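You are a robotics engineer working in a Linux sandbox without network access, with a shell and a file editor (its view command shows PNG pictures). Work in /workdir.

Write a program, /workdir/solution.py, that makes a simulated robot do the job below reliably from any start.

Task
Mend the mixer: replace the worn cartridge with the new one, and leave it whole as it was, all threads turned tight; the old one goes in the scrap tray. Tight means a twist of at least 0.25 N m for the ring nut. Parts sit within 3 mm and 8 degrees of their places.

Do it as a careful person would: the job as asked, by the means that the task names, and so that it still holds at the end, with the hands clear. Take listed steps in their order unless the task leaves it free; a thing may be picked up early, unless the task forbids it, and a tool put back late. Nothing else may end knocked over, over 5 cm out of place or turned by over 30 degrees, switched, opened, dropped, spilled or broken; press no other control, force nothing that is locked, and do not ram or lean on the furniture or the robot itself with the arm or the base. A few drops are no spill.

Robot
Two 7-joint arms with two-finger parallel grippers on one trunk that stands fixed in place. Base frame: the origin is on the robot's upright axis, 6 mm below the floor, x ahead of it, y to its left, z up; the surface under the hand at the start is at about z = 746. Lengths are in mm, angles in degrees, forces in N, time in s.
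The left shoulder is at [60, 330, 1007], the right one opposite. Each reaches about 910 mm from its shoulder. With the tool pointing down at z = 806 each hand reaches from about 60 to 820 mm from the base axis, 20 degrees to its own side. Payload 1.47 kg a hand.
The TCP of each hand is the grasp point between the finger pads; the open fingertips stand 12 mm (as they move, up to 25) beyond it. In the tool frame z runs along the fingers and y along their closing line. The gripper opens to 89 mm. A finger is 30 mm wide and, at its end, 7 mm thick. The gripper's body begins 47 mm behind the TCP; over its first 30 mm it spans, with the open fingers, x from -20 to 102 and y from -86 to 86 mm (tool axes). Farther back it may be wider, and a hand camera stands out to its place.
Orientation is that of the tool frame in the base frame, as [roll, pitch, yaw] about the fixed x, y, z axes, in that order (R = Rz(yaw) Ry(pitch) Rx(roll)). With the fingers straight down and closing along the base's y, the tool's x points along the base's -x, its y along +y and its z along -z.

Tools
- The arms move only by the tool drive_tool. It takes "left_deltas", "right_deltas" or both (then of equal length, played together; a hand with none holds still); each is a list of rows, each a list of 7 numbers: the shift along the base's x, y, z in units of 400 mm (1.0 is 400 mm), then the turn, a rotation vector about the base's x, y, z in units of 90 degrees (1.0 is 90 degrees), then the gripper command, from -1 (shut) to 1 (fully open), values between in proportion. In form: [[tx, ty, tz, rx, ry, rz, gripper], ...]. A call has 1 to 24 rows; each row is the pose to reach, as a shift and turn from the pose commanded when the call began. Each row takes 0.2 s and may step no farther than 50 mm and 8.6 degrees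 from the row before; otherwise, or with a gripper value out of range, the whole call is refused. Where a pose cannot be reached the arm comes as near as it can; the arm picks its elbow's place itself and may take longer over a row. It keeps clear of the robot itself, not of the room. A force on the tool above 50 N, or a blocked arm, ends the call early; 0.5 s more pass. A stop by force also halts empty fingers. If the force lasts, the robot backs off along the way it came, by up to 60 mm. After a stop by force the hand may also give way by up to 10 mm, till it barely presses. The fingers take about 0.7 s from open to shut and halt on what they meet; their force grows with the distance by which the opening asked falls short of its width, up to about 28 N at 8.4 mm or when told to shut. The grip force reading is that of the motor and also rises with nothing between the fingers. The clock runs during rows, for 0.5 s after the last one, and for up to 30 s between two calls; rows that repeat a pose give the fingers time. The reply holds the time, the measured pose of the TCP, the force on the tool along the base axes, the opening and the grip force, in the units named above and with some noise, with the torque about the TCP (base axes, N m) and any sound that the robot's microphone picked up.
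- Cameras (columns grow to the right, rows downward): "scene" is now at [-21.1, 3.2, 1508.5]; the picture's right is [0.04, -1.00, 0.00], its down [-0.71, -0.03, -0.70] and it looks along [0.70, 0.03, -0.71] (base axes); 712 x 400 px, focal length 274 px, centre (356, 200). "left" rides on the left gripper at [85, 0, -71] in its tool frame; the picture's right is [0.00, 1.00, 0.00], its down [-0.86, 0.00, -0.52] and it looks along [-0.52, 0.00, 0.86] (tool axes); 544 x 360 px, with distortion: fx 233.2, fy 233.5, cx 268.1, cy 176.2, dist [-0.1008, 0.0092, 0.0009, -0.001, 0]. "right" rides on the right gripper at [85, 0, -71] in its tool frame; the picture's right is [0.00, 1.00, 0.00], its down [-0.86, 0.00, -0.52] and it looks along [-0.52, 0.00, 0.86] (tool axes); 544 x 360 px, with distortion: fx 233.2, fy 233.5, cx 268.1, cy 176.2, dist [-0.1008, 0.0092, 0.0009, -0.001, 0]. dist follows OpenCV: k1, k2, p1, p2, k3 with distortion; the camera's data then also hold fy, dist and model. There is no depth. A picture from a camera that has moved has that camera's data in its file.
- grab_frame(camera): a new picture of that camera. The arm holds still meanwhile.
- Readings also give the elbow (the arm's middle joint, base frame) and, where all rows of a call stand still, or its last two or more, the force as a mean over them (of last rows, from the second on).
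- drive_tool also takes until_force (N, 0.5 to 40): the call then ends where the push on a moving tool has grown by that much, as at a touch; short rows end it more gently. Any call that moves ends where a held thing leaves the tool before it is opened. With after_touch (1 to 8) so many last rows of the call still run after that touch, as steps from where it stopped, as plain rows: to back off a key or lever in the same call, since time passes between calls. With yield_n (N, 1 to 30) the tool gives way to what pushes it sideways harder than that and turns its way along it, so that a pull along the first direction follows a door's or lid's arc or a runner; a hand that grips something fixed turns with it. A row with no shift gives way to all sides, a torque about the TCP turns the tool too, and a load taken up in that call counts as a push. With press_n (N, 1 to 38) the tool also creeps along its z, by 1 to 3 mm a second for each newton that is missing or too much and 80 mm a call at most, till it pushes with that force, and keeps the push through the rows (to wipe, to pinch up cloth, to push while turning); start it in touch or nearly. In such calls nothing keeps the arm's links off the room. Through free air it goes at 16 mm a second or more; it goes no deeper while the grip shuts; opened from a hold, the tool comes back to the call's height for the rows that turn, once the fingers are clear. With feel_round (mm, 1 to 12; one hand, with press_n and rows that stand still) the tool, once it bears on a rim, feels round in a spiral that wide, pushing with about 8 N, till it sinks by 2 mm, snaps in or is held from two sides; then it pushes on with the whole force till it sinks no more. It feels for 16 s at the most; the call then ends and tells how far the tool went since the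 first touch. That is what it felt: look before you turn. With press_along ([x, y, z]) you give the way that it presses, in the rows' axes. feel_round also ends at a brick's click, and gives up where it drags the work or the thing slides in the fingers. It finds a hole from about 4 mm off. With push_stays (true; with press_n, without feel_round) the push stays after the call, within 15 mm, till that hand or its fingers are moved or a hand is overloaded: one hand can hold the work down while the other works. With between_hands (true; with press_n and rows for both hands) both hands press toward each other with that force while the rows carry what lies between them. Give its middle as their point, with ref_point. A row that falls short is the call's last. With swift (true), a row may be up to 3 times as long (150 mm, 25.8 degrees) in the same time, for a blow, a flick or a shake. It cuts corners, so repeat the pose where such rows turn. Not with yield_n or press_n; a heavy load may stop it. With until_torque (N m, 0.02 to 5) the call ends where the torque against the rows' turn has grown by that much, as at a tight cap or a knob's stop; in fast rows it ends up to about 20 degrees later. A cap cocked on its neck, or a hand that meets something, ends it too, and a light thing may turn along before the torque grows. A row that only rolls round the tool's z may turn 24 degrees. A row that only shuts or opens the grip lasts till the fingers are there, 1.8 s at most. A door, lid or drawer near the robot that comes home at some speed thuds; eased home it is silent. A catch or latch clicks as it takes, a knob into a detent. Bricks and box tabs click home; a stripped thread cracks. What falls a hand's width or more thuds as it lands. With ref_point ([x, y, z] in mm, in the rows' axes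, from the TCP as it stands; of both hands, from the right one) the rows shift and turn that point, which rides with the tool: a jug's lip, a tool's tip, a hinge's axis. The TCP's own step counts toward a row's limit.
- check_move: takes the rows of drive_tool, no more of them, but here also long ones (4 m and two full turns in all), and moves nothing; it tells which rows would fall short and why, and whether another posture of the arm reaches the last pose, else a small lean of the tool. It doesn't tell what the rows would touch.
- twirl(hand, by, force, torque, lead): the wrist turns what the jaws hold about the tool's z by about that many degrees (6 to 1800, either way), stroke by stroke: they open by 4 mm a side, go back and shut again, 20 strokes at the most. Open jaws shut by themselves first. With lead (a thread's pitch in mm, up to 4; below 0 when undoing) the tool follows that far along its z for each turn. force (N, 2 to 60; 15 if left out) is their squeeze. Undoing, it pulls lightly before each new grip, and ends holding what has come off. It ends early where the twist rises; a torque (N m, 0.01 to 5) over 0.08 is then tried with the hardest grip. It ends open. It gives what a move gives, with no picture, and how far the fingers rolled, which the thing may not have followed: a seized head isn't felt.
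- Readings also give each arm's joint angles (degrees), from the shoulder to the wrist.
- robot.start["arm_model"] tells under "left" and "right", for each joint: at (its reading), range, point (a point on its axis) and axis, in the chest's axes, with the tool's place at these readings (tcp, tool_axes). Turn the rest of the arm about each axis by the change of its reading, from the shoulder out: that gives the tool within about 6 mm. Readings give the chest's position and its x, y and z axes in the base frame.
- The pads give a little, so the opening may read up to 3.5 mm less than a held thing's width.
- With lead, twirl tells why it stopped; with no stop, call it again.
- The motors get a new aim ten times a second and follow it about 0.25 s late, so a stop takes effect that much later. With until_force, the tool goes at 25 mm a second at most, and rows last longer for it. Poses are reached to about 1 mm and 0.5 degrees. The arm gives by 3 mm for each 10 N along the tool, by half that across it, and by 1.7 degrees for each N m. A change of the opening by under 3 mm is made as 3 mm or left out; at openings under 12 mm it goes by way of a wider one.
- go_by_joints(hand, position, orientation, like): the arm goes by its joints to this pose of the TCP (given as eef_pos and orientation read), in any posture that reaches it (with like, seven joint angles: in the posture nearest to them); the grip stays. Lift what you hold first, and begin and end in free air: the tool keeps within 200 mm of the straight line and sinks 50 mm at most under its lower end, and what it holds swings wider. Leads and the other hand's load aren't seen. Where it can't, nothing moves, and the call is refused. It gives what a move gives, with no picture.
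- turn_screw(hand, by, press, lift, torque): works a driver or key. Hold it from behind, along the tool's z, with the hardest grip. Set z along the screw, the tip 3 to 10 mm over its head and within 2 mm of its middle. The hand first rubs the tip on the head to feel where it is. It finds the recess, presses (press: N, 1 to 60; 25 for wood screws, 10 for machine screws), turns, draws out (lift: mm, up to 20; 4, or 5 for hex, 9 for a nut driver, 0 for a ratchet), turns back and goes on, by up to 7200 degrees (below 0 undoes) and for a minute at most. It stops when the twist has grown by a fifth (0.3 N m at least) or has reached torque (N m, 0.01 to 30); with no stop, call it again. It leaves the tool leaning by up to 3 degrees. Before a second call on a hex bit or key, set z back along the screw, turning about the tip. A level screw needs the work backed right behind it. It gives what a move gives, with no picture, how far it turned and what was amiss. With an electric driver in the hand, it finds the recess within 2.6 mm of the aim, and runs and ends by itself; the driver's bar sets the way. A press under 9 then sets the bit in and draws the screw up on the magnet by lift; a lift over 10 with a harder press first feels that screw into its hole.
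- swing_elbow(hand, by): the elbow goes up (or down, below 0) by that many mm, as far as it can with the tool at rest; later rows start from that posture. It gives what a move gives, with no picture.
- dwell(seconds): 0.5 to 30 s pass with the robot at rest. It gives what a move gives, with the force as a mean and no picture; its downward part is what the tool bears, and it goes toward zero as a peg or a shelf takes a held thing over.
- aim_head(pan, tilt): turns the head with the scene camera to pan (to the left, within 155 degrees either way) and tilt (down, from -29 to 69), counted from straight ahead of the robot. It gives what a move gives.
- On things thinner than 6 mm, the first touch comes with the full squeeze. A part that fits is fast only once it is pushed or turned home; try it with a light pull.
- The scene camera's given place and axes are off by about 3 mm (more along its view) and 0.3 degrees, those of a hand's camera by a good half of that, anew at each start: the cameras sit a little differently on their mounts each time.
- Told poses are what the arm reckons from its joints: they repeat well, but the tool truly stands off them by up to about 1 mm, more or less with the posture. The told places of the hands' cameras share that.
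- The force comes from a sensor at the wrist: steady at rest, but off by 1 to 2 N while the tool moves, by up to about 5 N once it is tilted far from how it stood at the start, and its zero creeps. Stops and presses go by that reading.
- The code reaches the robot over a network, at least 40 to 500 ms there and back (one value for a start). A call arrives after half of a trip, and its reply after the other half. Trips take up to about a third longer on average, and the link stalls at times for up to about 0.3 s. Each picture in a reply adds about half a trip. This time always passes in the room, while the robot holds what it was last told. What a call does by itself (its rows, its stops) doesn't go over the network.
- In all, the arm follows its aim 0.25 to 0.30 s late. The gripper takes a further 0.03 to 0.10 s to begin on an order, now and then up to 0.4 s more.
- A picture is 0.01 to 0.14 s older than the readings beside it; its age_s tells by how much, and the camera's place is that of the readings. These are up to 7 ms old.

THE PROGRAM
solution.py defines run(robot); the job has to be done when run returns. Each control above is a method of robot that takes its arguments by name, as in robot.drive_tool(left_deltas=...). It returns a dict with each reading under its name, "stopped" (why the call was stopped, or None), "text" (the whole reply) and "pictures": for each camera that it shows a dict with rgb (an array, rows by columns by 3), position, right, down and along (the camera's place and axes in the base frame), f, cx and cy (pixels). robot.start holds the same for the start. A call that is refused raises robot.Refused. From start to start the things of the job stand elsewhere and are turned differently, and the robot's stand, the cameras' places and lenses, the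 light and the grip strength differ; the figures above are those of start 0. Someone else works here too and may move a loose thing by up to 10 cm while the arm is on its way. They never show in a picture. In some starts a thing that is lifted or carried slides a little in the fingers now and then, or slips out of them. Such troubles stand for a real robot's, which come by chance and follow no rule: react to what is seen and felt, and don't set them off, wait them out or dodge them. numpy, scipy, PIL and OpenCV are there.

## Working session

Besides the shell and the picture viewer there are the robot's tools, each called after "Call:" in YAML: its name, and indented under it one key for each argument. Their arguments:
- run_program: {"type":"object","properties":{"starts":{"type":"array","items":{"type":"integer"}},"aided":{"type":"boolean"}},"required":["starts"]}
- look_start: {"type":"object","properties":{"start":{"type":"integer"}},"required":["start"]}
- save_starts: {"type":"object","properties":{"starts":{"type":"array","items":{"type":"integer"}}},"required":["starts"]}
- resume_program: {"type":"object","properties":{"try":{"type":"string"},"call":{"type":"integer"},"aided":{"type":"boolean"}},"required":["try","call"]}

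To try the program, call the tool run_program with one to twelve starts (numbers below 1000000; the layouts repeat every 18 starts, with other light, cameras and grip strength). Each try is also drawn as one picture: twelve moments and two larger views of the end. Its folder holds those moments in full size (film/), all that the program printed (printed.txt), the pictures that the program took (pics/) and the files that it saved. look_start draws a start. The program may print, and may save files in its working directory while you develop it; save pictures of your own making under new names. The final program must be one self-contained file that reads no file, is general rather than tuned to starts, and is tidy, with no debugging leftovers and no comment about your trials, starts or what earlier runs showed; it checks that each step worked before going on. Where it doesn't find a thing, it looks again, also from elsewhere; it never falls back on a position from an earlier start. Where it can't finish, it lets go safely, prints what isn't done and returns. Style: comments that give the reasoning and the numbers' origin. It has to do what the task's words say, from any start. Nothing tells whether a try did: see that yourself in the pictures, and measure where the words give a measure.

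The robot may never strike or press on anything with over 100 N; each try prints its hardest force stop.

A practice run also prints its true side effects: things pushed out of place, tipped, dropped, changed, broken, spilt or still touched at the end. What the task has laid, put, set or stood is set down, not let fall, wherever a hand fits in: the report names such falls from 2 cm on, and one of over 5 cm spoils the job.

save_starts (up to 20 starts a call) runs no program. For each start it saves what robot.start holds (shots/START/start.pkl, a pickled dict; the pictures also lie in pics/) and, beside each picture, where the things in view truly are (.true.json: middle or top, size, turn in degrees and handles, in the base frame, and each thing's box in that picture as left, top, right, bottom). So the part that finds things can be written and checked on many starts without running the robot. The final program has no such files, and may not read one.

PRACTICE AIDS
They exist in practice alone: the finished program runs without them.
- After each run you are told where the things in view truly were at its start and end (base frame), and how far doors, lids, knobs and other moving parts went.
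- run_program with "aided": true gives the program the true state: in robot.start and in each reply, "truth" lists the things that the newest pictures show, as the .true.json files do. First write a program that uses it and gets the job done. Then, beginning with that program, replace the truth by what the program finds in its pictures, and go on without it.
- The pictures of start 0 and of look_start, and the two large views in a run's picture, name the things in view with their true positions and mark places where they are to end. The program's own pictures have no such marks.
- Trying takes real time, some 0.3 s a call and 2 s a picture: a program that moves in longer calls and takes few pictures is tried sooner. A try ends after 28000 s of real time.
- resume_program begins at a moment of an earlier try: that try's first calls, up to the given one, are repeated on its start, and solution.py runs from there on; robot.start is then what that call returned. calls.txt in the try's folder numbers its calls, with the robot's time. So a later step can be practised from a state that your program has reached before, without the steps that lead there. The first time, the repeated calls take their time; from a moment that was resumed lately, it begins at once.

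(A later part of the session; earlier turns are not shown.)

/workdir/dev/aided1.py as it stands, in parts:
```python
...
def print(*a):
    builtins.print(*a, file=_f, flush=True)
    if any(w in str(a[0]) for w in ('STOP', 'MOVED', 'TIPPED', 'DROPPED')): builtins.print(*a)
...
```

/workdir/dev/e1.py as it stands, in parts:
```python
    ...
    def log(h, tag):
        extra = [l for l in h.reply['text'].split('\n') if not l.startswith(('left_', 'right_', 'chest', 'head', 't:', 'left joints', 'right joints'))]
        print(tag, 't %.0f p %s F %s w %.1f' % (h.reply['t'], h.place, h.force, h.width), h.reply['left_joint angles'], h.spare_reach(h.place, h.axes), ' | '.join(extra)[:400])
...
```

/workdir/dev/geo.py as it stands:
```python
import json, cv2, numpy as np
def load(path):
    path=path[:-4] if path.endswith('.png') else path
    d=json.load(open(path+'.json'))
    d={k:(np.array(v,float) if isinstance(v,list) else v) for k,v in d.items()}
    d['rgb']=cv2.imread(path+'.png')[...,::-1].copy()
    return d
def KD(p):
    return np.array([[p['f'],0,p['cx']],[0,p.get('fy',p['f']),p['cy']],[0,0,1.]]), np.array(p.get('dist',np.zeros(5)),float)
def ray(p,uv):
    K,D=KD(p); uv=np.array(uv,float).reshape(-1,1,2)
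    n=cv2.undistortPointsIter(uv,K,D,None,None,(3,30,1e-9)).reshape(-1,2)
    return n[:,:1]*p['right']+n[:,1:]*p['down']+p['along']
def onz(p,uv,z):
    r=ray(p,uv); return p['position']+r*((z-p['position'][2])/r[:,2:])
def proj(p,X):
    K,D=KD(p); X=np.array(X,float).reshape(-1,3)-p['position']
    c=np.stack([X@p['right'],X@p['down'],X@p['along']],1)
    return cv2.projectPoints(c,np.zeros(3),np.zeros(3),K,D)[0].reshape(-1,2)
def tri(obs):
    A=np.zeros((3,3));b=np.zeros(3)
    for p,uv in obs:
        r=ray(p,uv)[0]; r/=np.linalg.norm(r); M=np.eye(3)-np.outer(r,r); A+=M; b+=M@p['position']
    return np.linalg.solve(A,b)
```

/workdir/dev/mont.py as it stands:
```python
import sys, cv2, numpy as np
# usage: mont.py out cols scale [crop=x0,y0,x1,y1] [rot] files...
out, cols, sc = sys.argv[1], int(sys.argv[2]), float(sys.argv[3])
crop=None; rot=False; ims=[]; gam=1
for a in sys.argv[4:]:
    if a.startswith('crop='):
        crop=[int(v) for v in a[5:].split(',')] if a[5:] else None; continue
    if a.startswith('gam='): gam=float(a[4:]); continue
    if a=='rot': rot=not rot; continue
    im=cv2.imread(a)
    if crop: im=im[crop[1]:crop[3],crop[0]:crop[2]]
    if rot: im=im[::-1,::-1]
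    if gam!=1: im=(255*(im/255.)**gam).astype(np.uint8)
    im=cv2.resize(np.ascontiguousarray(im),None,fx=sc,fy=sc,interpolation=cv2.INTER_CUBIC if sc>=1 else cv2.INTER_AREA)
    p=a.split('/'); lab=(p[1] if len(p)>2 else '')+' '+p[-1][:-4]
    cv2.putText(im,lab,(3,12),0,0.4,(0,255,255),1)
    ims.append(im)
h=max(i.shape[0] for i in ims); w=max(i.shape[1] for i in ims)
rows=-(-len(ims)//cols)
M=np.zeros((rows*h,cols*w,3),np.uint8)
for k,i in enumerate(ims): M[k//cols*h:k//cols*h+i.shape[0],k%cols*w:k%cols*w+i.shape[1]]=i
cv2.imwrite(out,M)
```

```bash
cd /workdir
cat > dev/data.py <<'EOF'
import json,glob,sys,os
sys.path.insert(0,os.path.dirname(__file__))
from geo import *
def entries(d):
    L=json.load(open(d+'/log.json'))
    F=sorted(f for f in glob.glob(d+'/pics/*.png') if not os.path.basename(f).startswith('000'))
    F.sort(key=lambda f:int(os.path.basename(f).split('_')[0]))
    assert len(F)>=len(L),(len(F),len(L))
    for e,f in zip(L,F):
        e['file']=f; e['place']=np.array(e['place']); e['axes']=np.array(e['axes'])
    return L
def pick(d,tag): return [e for e in entries(d) if e['tag']==tag]
RUNS=['runs/018_start1']+['runs/019_start%d'%s for s in (2,3,5,6,7,8,9)]
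if __name__=='__main__':
    out=[]
    for d in sys.argv[1].split(','):
        d=[r for r in sorted(glob.glob('runs/*'+d)) if os.path.exists(r+'/log.json')][-1]
        for tag in sys.argv[2:]:
            k=0
            if '#' in tag: tag,k=tag.split('#'); k=int(k)
            p=pick(d,tag); out.append(p[k]['file'] if len(p)>k else 'shots/0/pics/000_left.png')
    print(' '.join(out))
EOF
python3 dev/mont.py /tmp/a.png 8 1.2 gam=0.8 crop=185,150,355,330 rot $(python3 dev/data.py start1,start2,start5,start6,start9 "aroundtable tap lever" "hover tap lever" "aroundtable dome cover" "hover dome cover" "aroundtable hot stop ring" "hover hot stop ring" "aroundtable ring nut" "hover ring nut")
```

```text
(no output)
```

View /tmp/a.png

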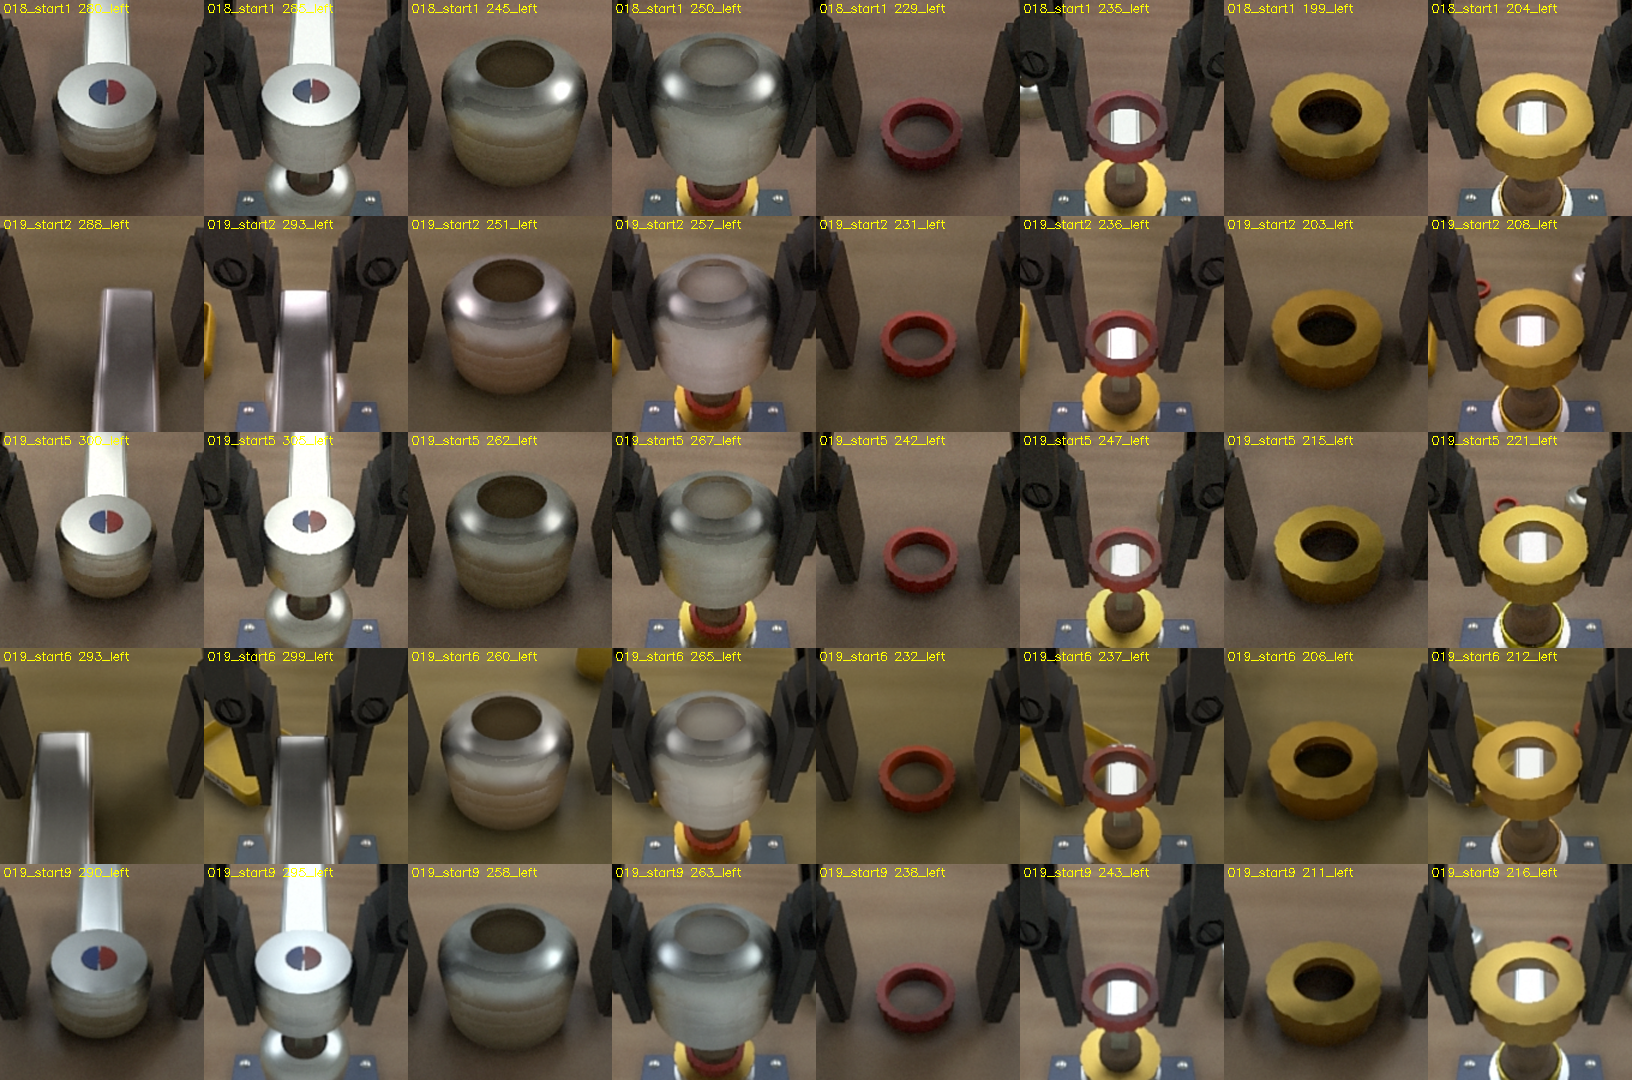

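```bash
cd /workdir; for s in 2 6; do grep -h "tap lever" runs/019_start$s/log.txt | cut -c1-120; done; python3 dev/mont.py /tmp/a.png 3 1 gam=0.8 rot $(python3 dev/data.py start2,start6 "set tap lever" "approach tap lever" "aroundtable tap lever")
```

```text
shut tap lever t 44 p [690.1 208.  873.4] F [-0.3  0.1  0.4] w 39.3 gf 27.6 
    tap lever in tool [-29.2  -0.   11.2] yaw -90.0 tilt 0 c [661.0, 209.0, 862.0] w 39.3
    tap lever in tool [-28.8  -0.4  11.9] yaw -91.0 tilt 1 c [663.0, 209.0, 879.0] w 39.3
    tap lever in tool [-30.4  -0.4  11.6] yaw -91.0 tilt 0 c [560.0, 372.0, 760.0] w 39.3
    tap lever in tool [-28.6  -0.4  11.3] yaw -91.0 tilt 0 c [562.0, 372.0, 750.0] w 59.1
    tap lever in tool [40.5  0.6 12.4] yaw -91.0 tilt 0 c [631.0, 368.0, 750.0] w 20.5
    tap lever in tool [40.2  1.1 13.4] yaw -91.0 tilt 1 c [731.0, 205.0, 889.0] w 20.5
    tap lever in tool [39.8  0.3 12.8] yaw -90.0 tilt 1 c [661.0, 210.0, 873.0] w 20.5
    tap lever in tool [39.9  3.3 23.8] yaw -88.0 tilt 0 c [661.0, 208.0, 863.0] w 54.1
    {'name': 'tap lever', 'centre': [661.0, 208.0, 862.0], 'size': [39.0, 96.0, 28.0], 'yaw': -90.0, 'tilt': 0, 'foot_to
shut tap lever t 52 p [689.7 224.5 870.6] F [ 0.   0.1 -0.2] w 40.5 gf 27.7 
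    tap lever in tool [-28.7  -0.   10.6] yaw -90.0 tilt 0 c [661.0, 225.0, 860.0] w 40.5
    tap lever in tool [-28.9   0.4  10.4] yaw -90.0 tilt 0 c [662.0, 224.0, 887.0] w 40.5
    tap lever in tool [-29.3  -0.3  10.8] yaw -90.0 tilt 0 c [552.0, 380.0, 755.0] w 40.5
    tap lever in tool [-29.4   0.2  11.2] yaw -90.0 tilt 0 c [551.0, 380.0, 744.0] w 60.5
    tap lever in tool [48.8 -0.1 10.6] yaw -90.0 tilt 1 c [629.0, 378.0, 745.0] w 20.8
    tap lever in tool [48.8 -0.4 10.1] yaw -89.0 tilt 1 c [739.0, 223.0, 890.0] w 20.8
    tap lever in tool [49.2  0.  10.8] yaw -89.0 tilt 1 c [661.0, 224.0, 861.0] w 20.8
    tap lever in tool [49.1  0.  10.8] yaw -89.0 tilt 0 c [661.0, 224.0, 861.0] w 54.8
    {'name': 'tap lever', 'centre': [661.0, 225.0, 860.0], 'size': [40.0, 99.0, 29.0], 'yaw': -90.0, 'tilt': 0, 'foot_to
```

View /tmp/a.png

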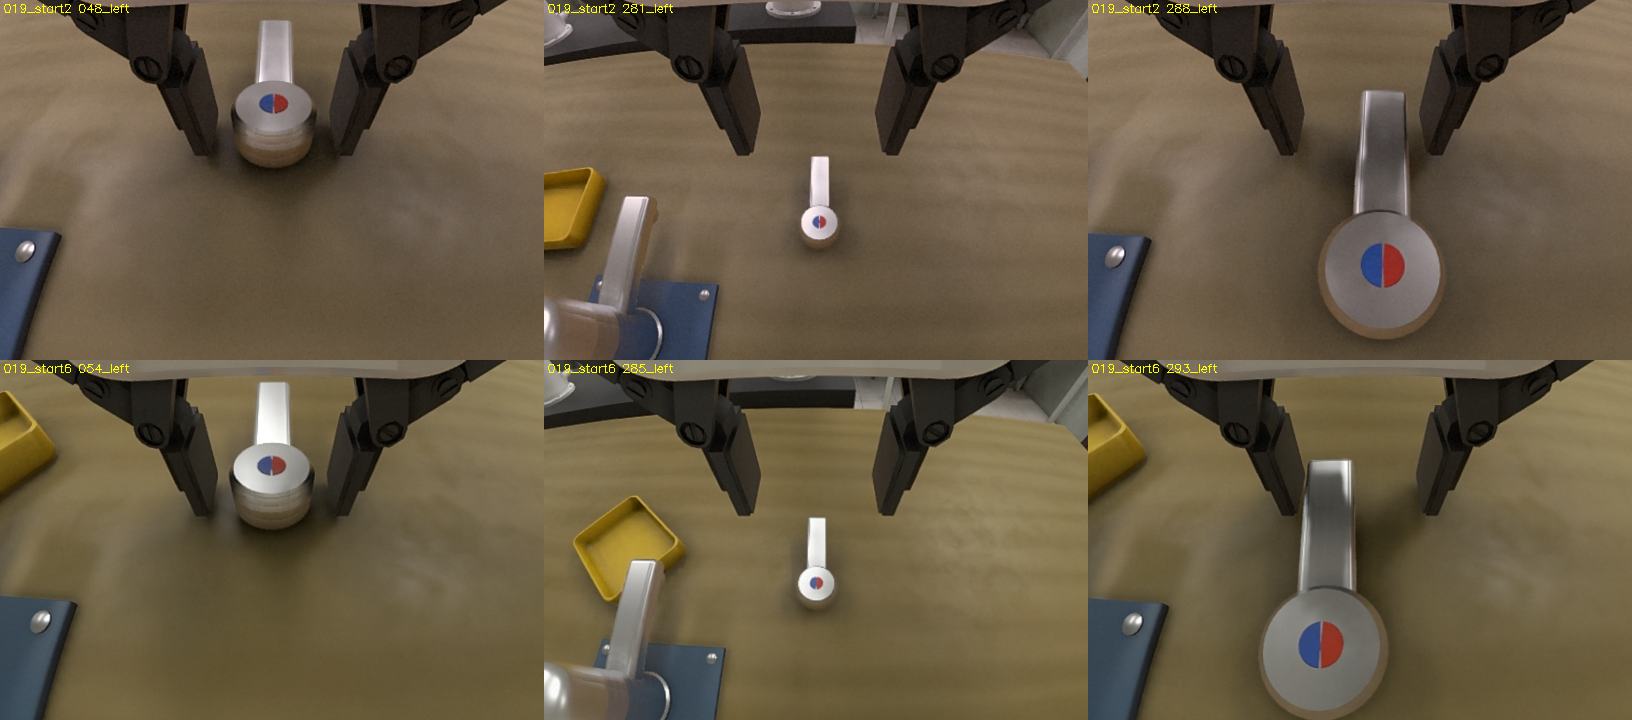

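```bash
cd /workdir
python3 dev/mont.py /tmp/a.png 4 0.75 $(python3 dev/data.py start3,start6,start7 survey#0 survey#1 survey#2 survey#3); python3 dev/mont.py /tmp/b.png 7 1.1 gam=0.8 crop=165,100,375,330 rot $(python3 dev/data.py start1,start5,start6 mixer calib#0 calib#1 calib#4 "over dome cover" "over worn cartridge" seat#1)
```

```text
(no output)
```

View /tmp/a.png

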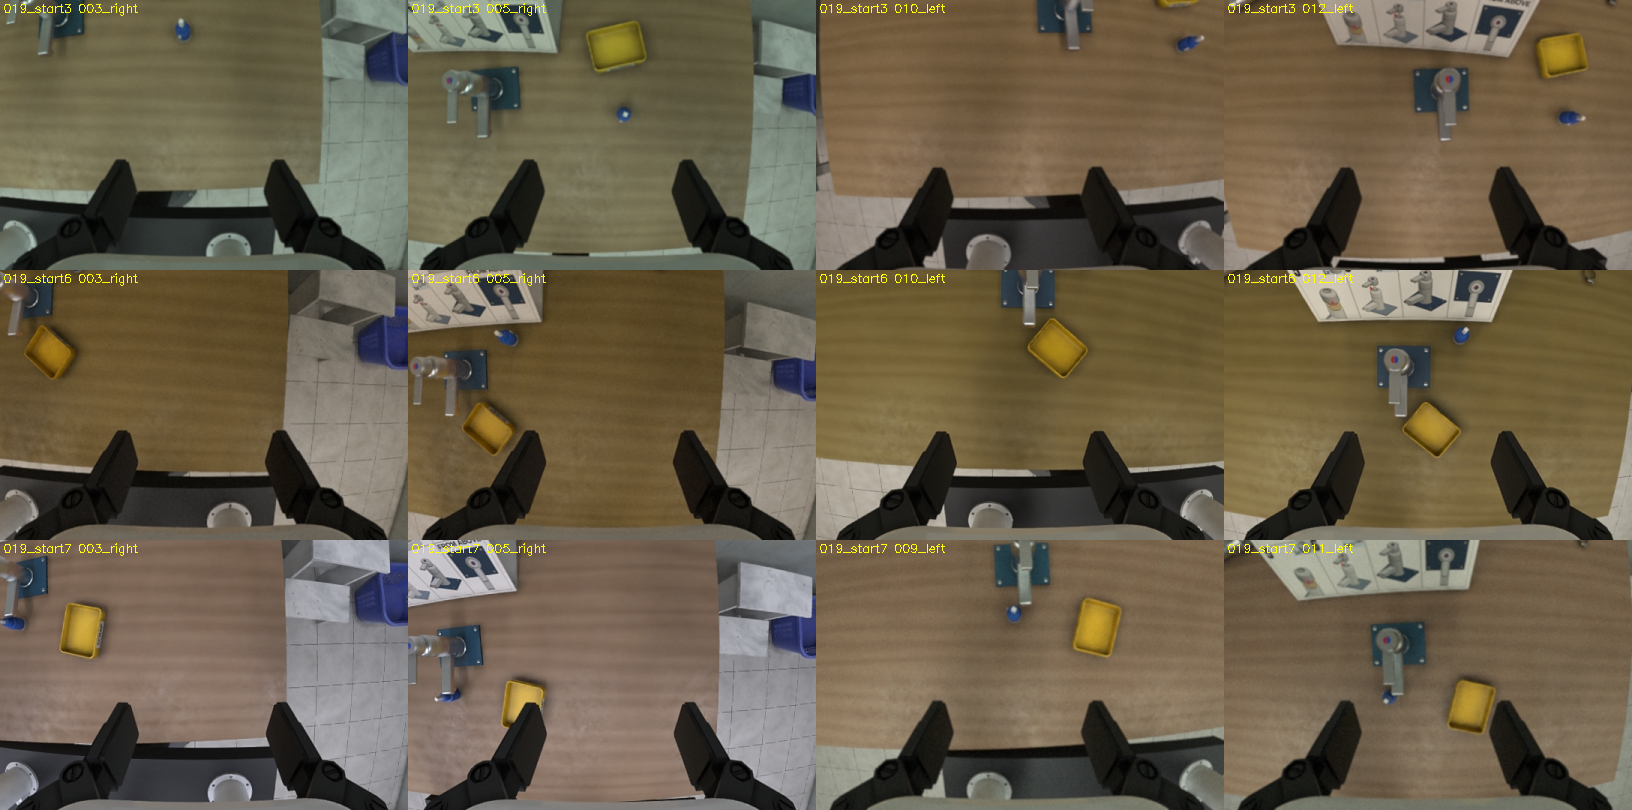

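View /tmp/b.png

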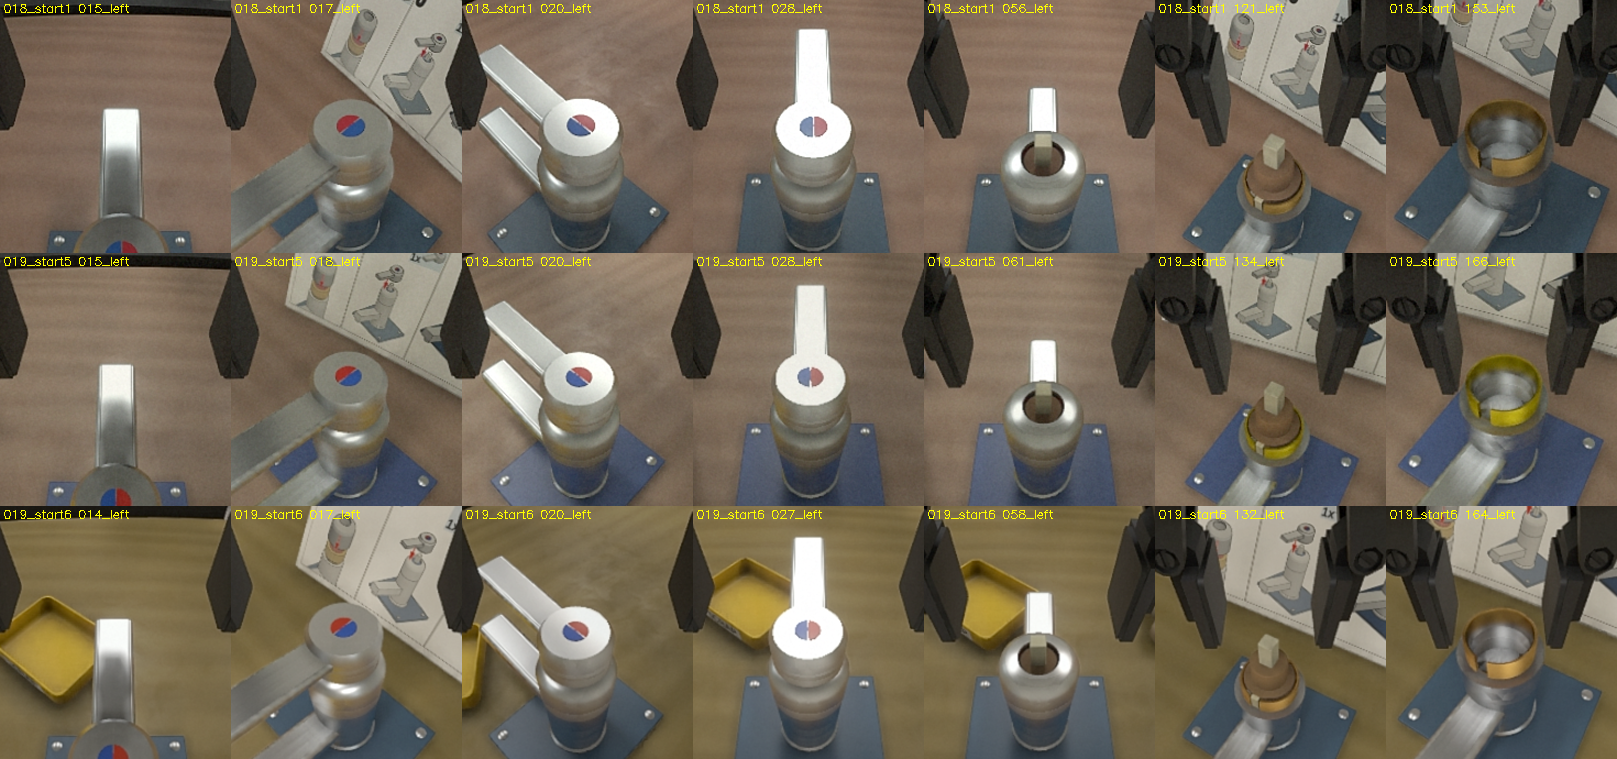

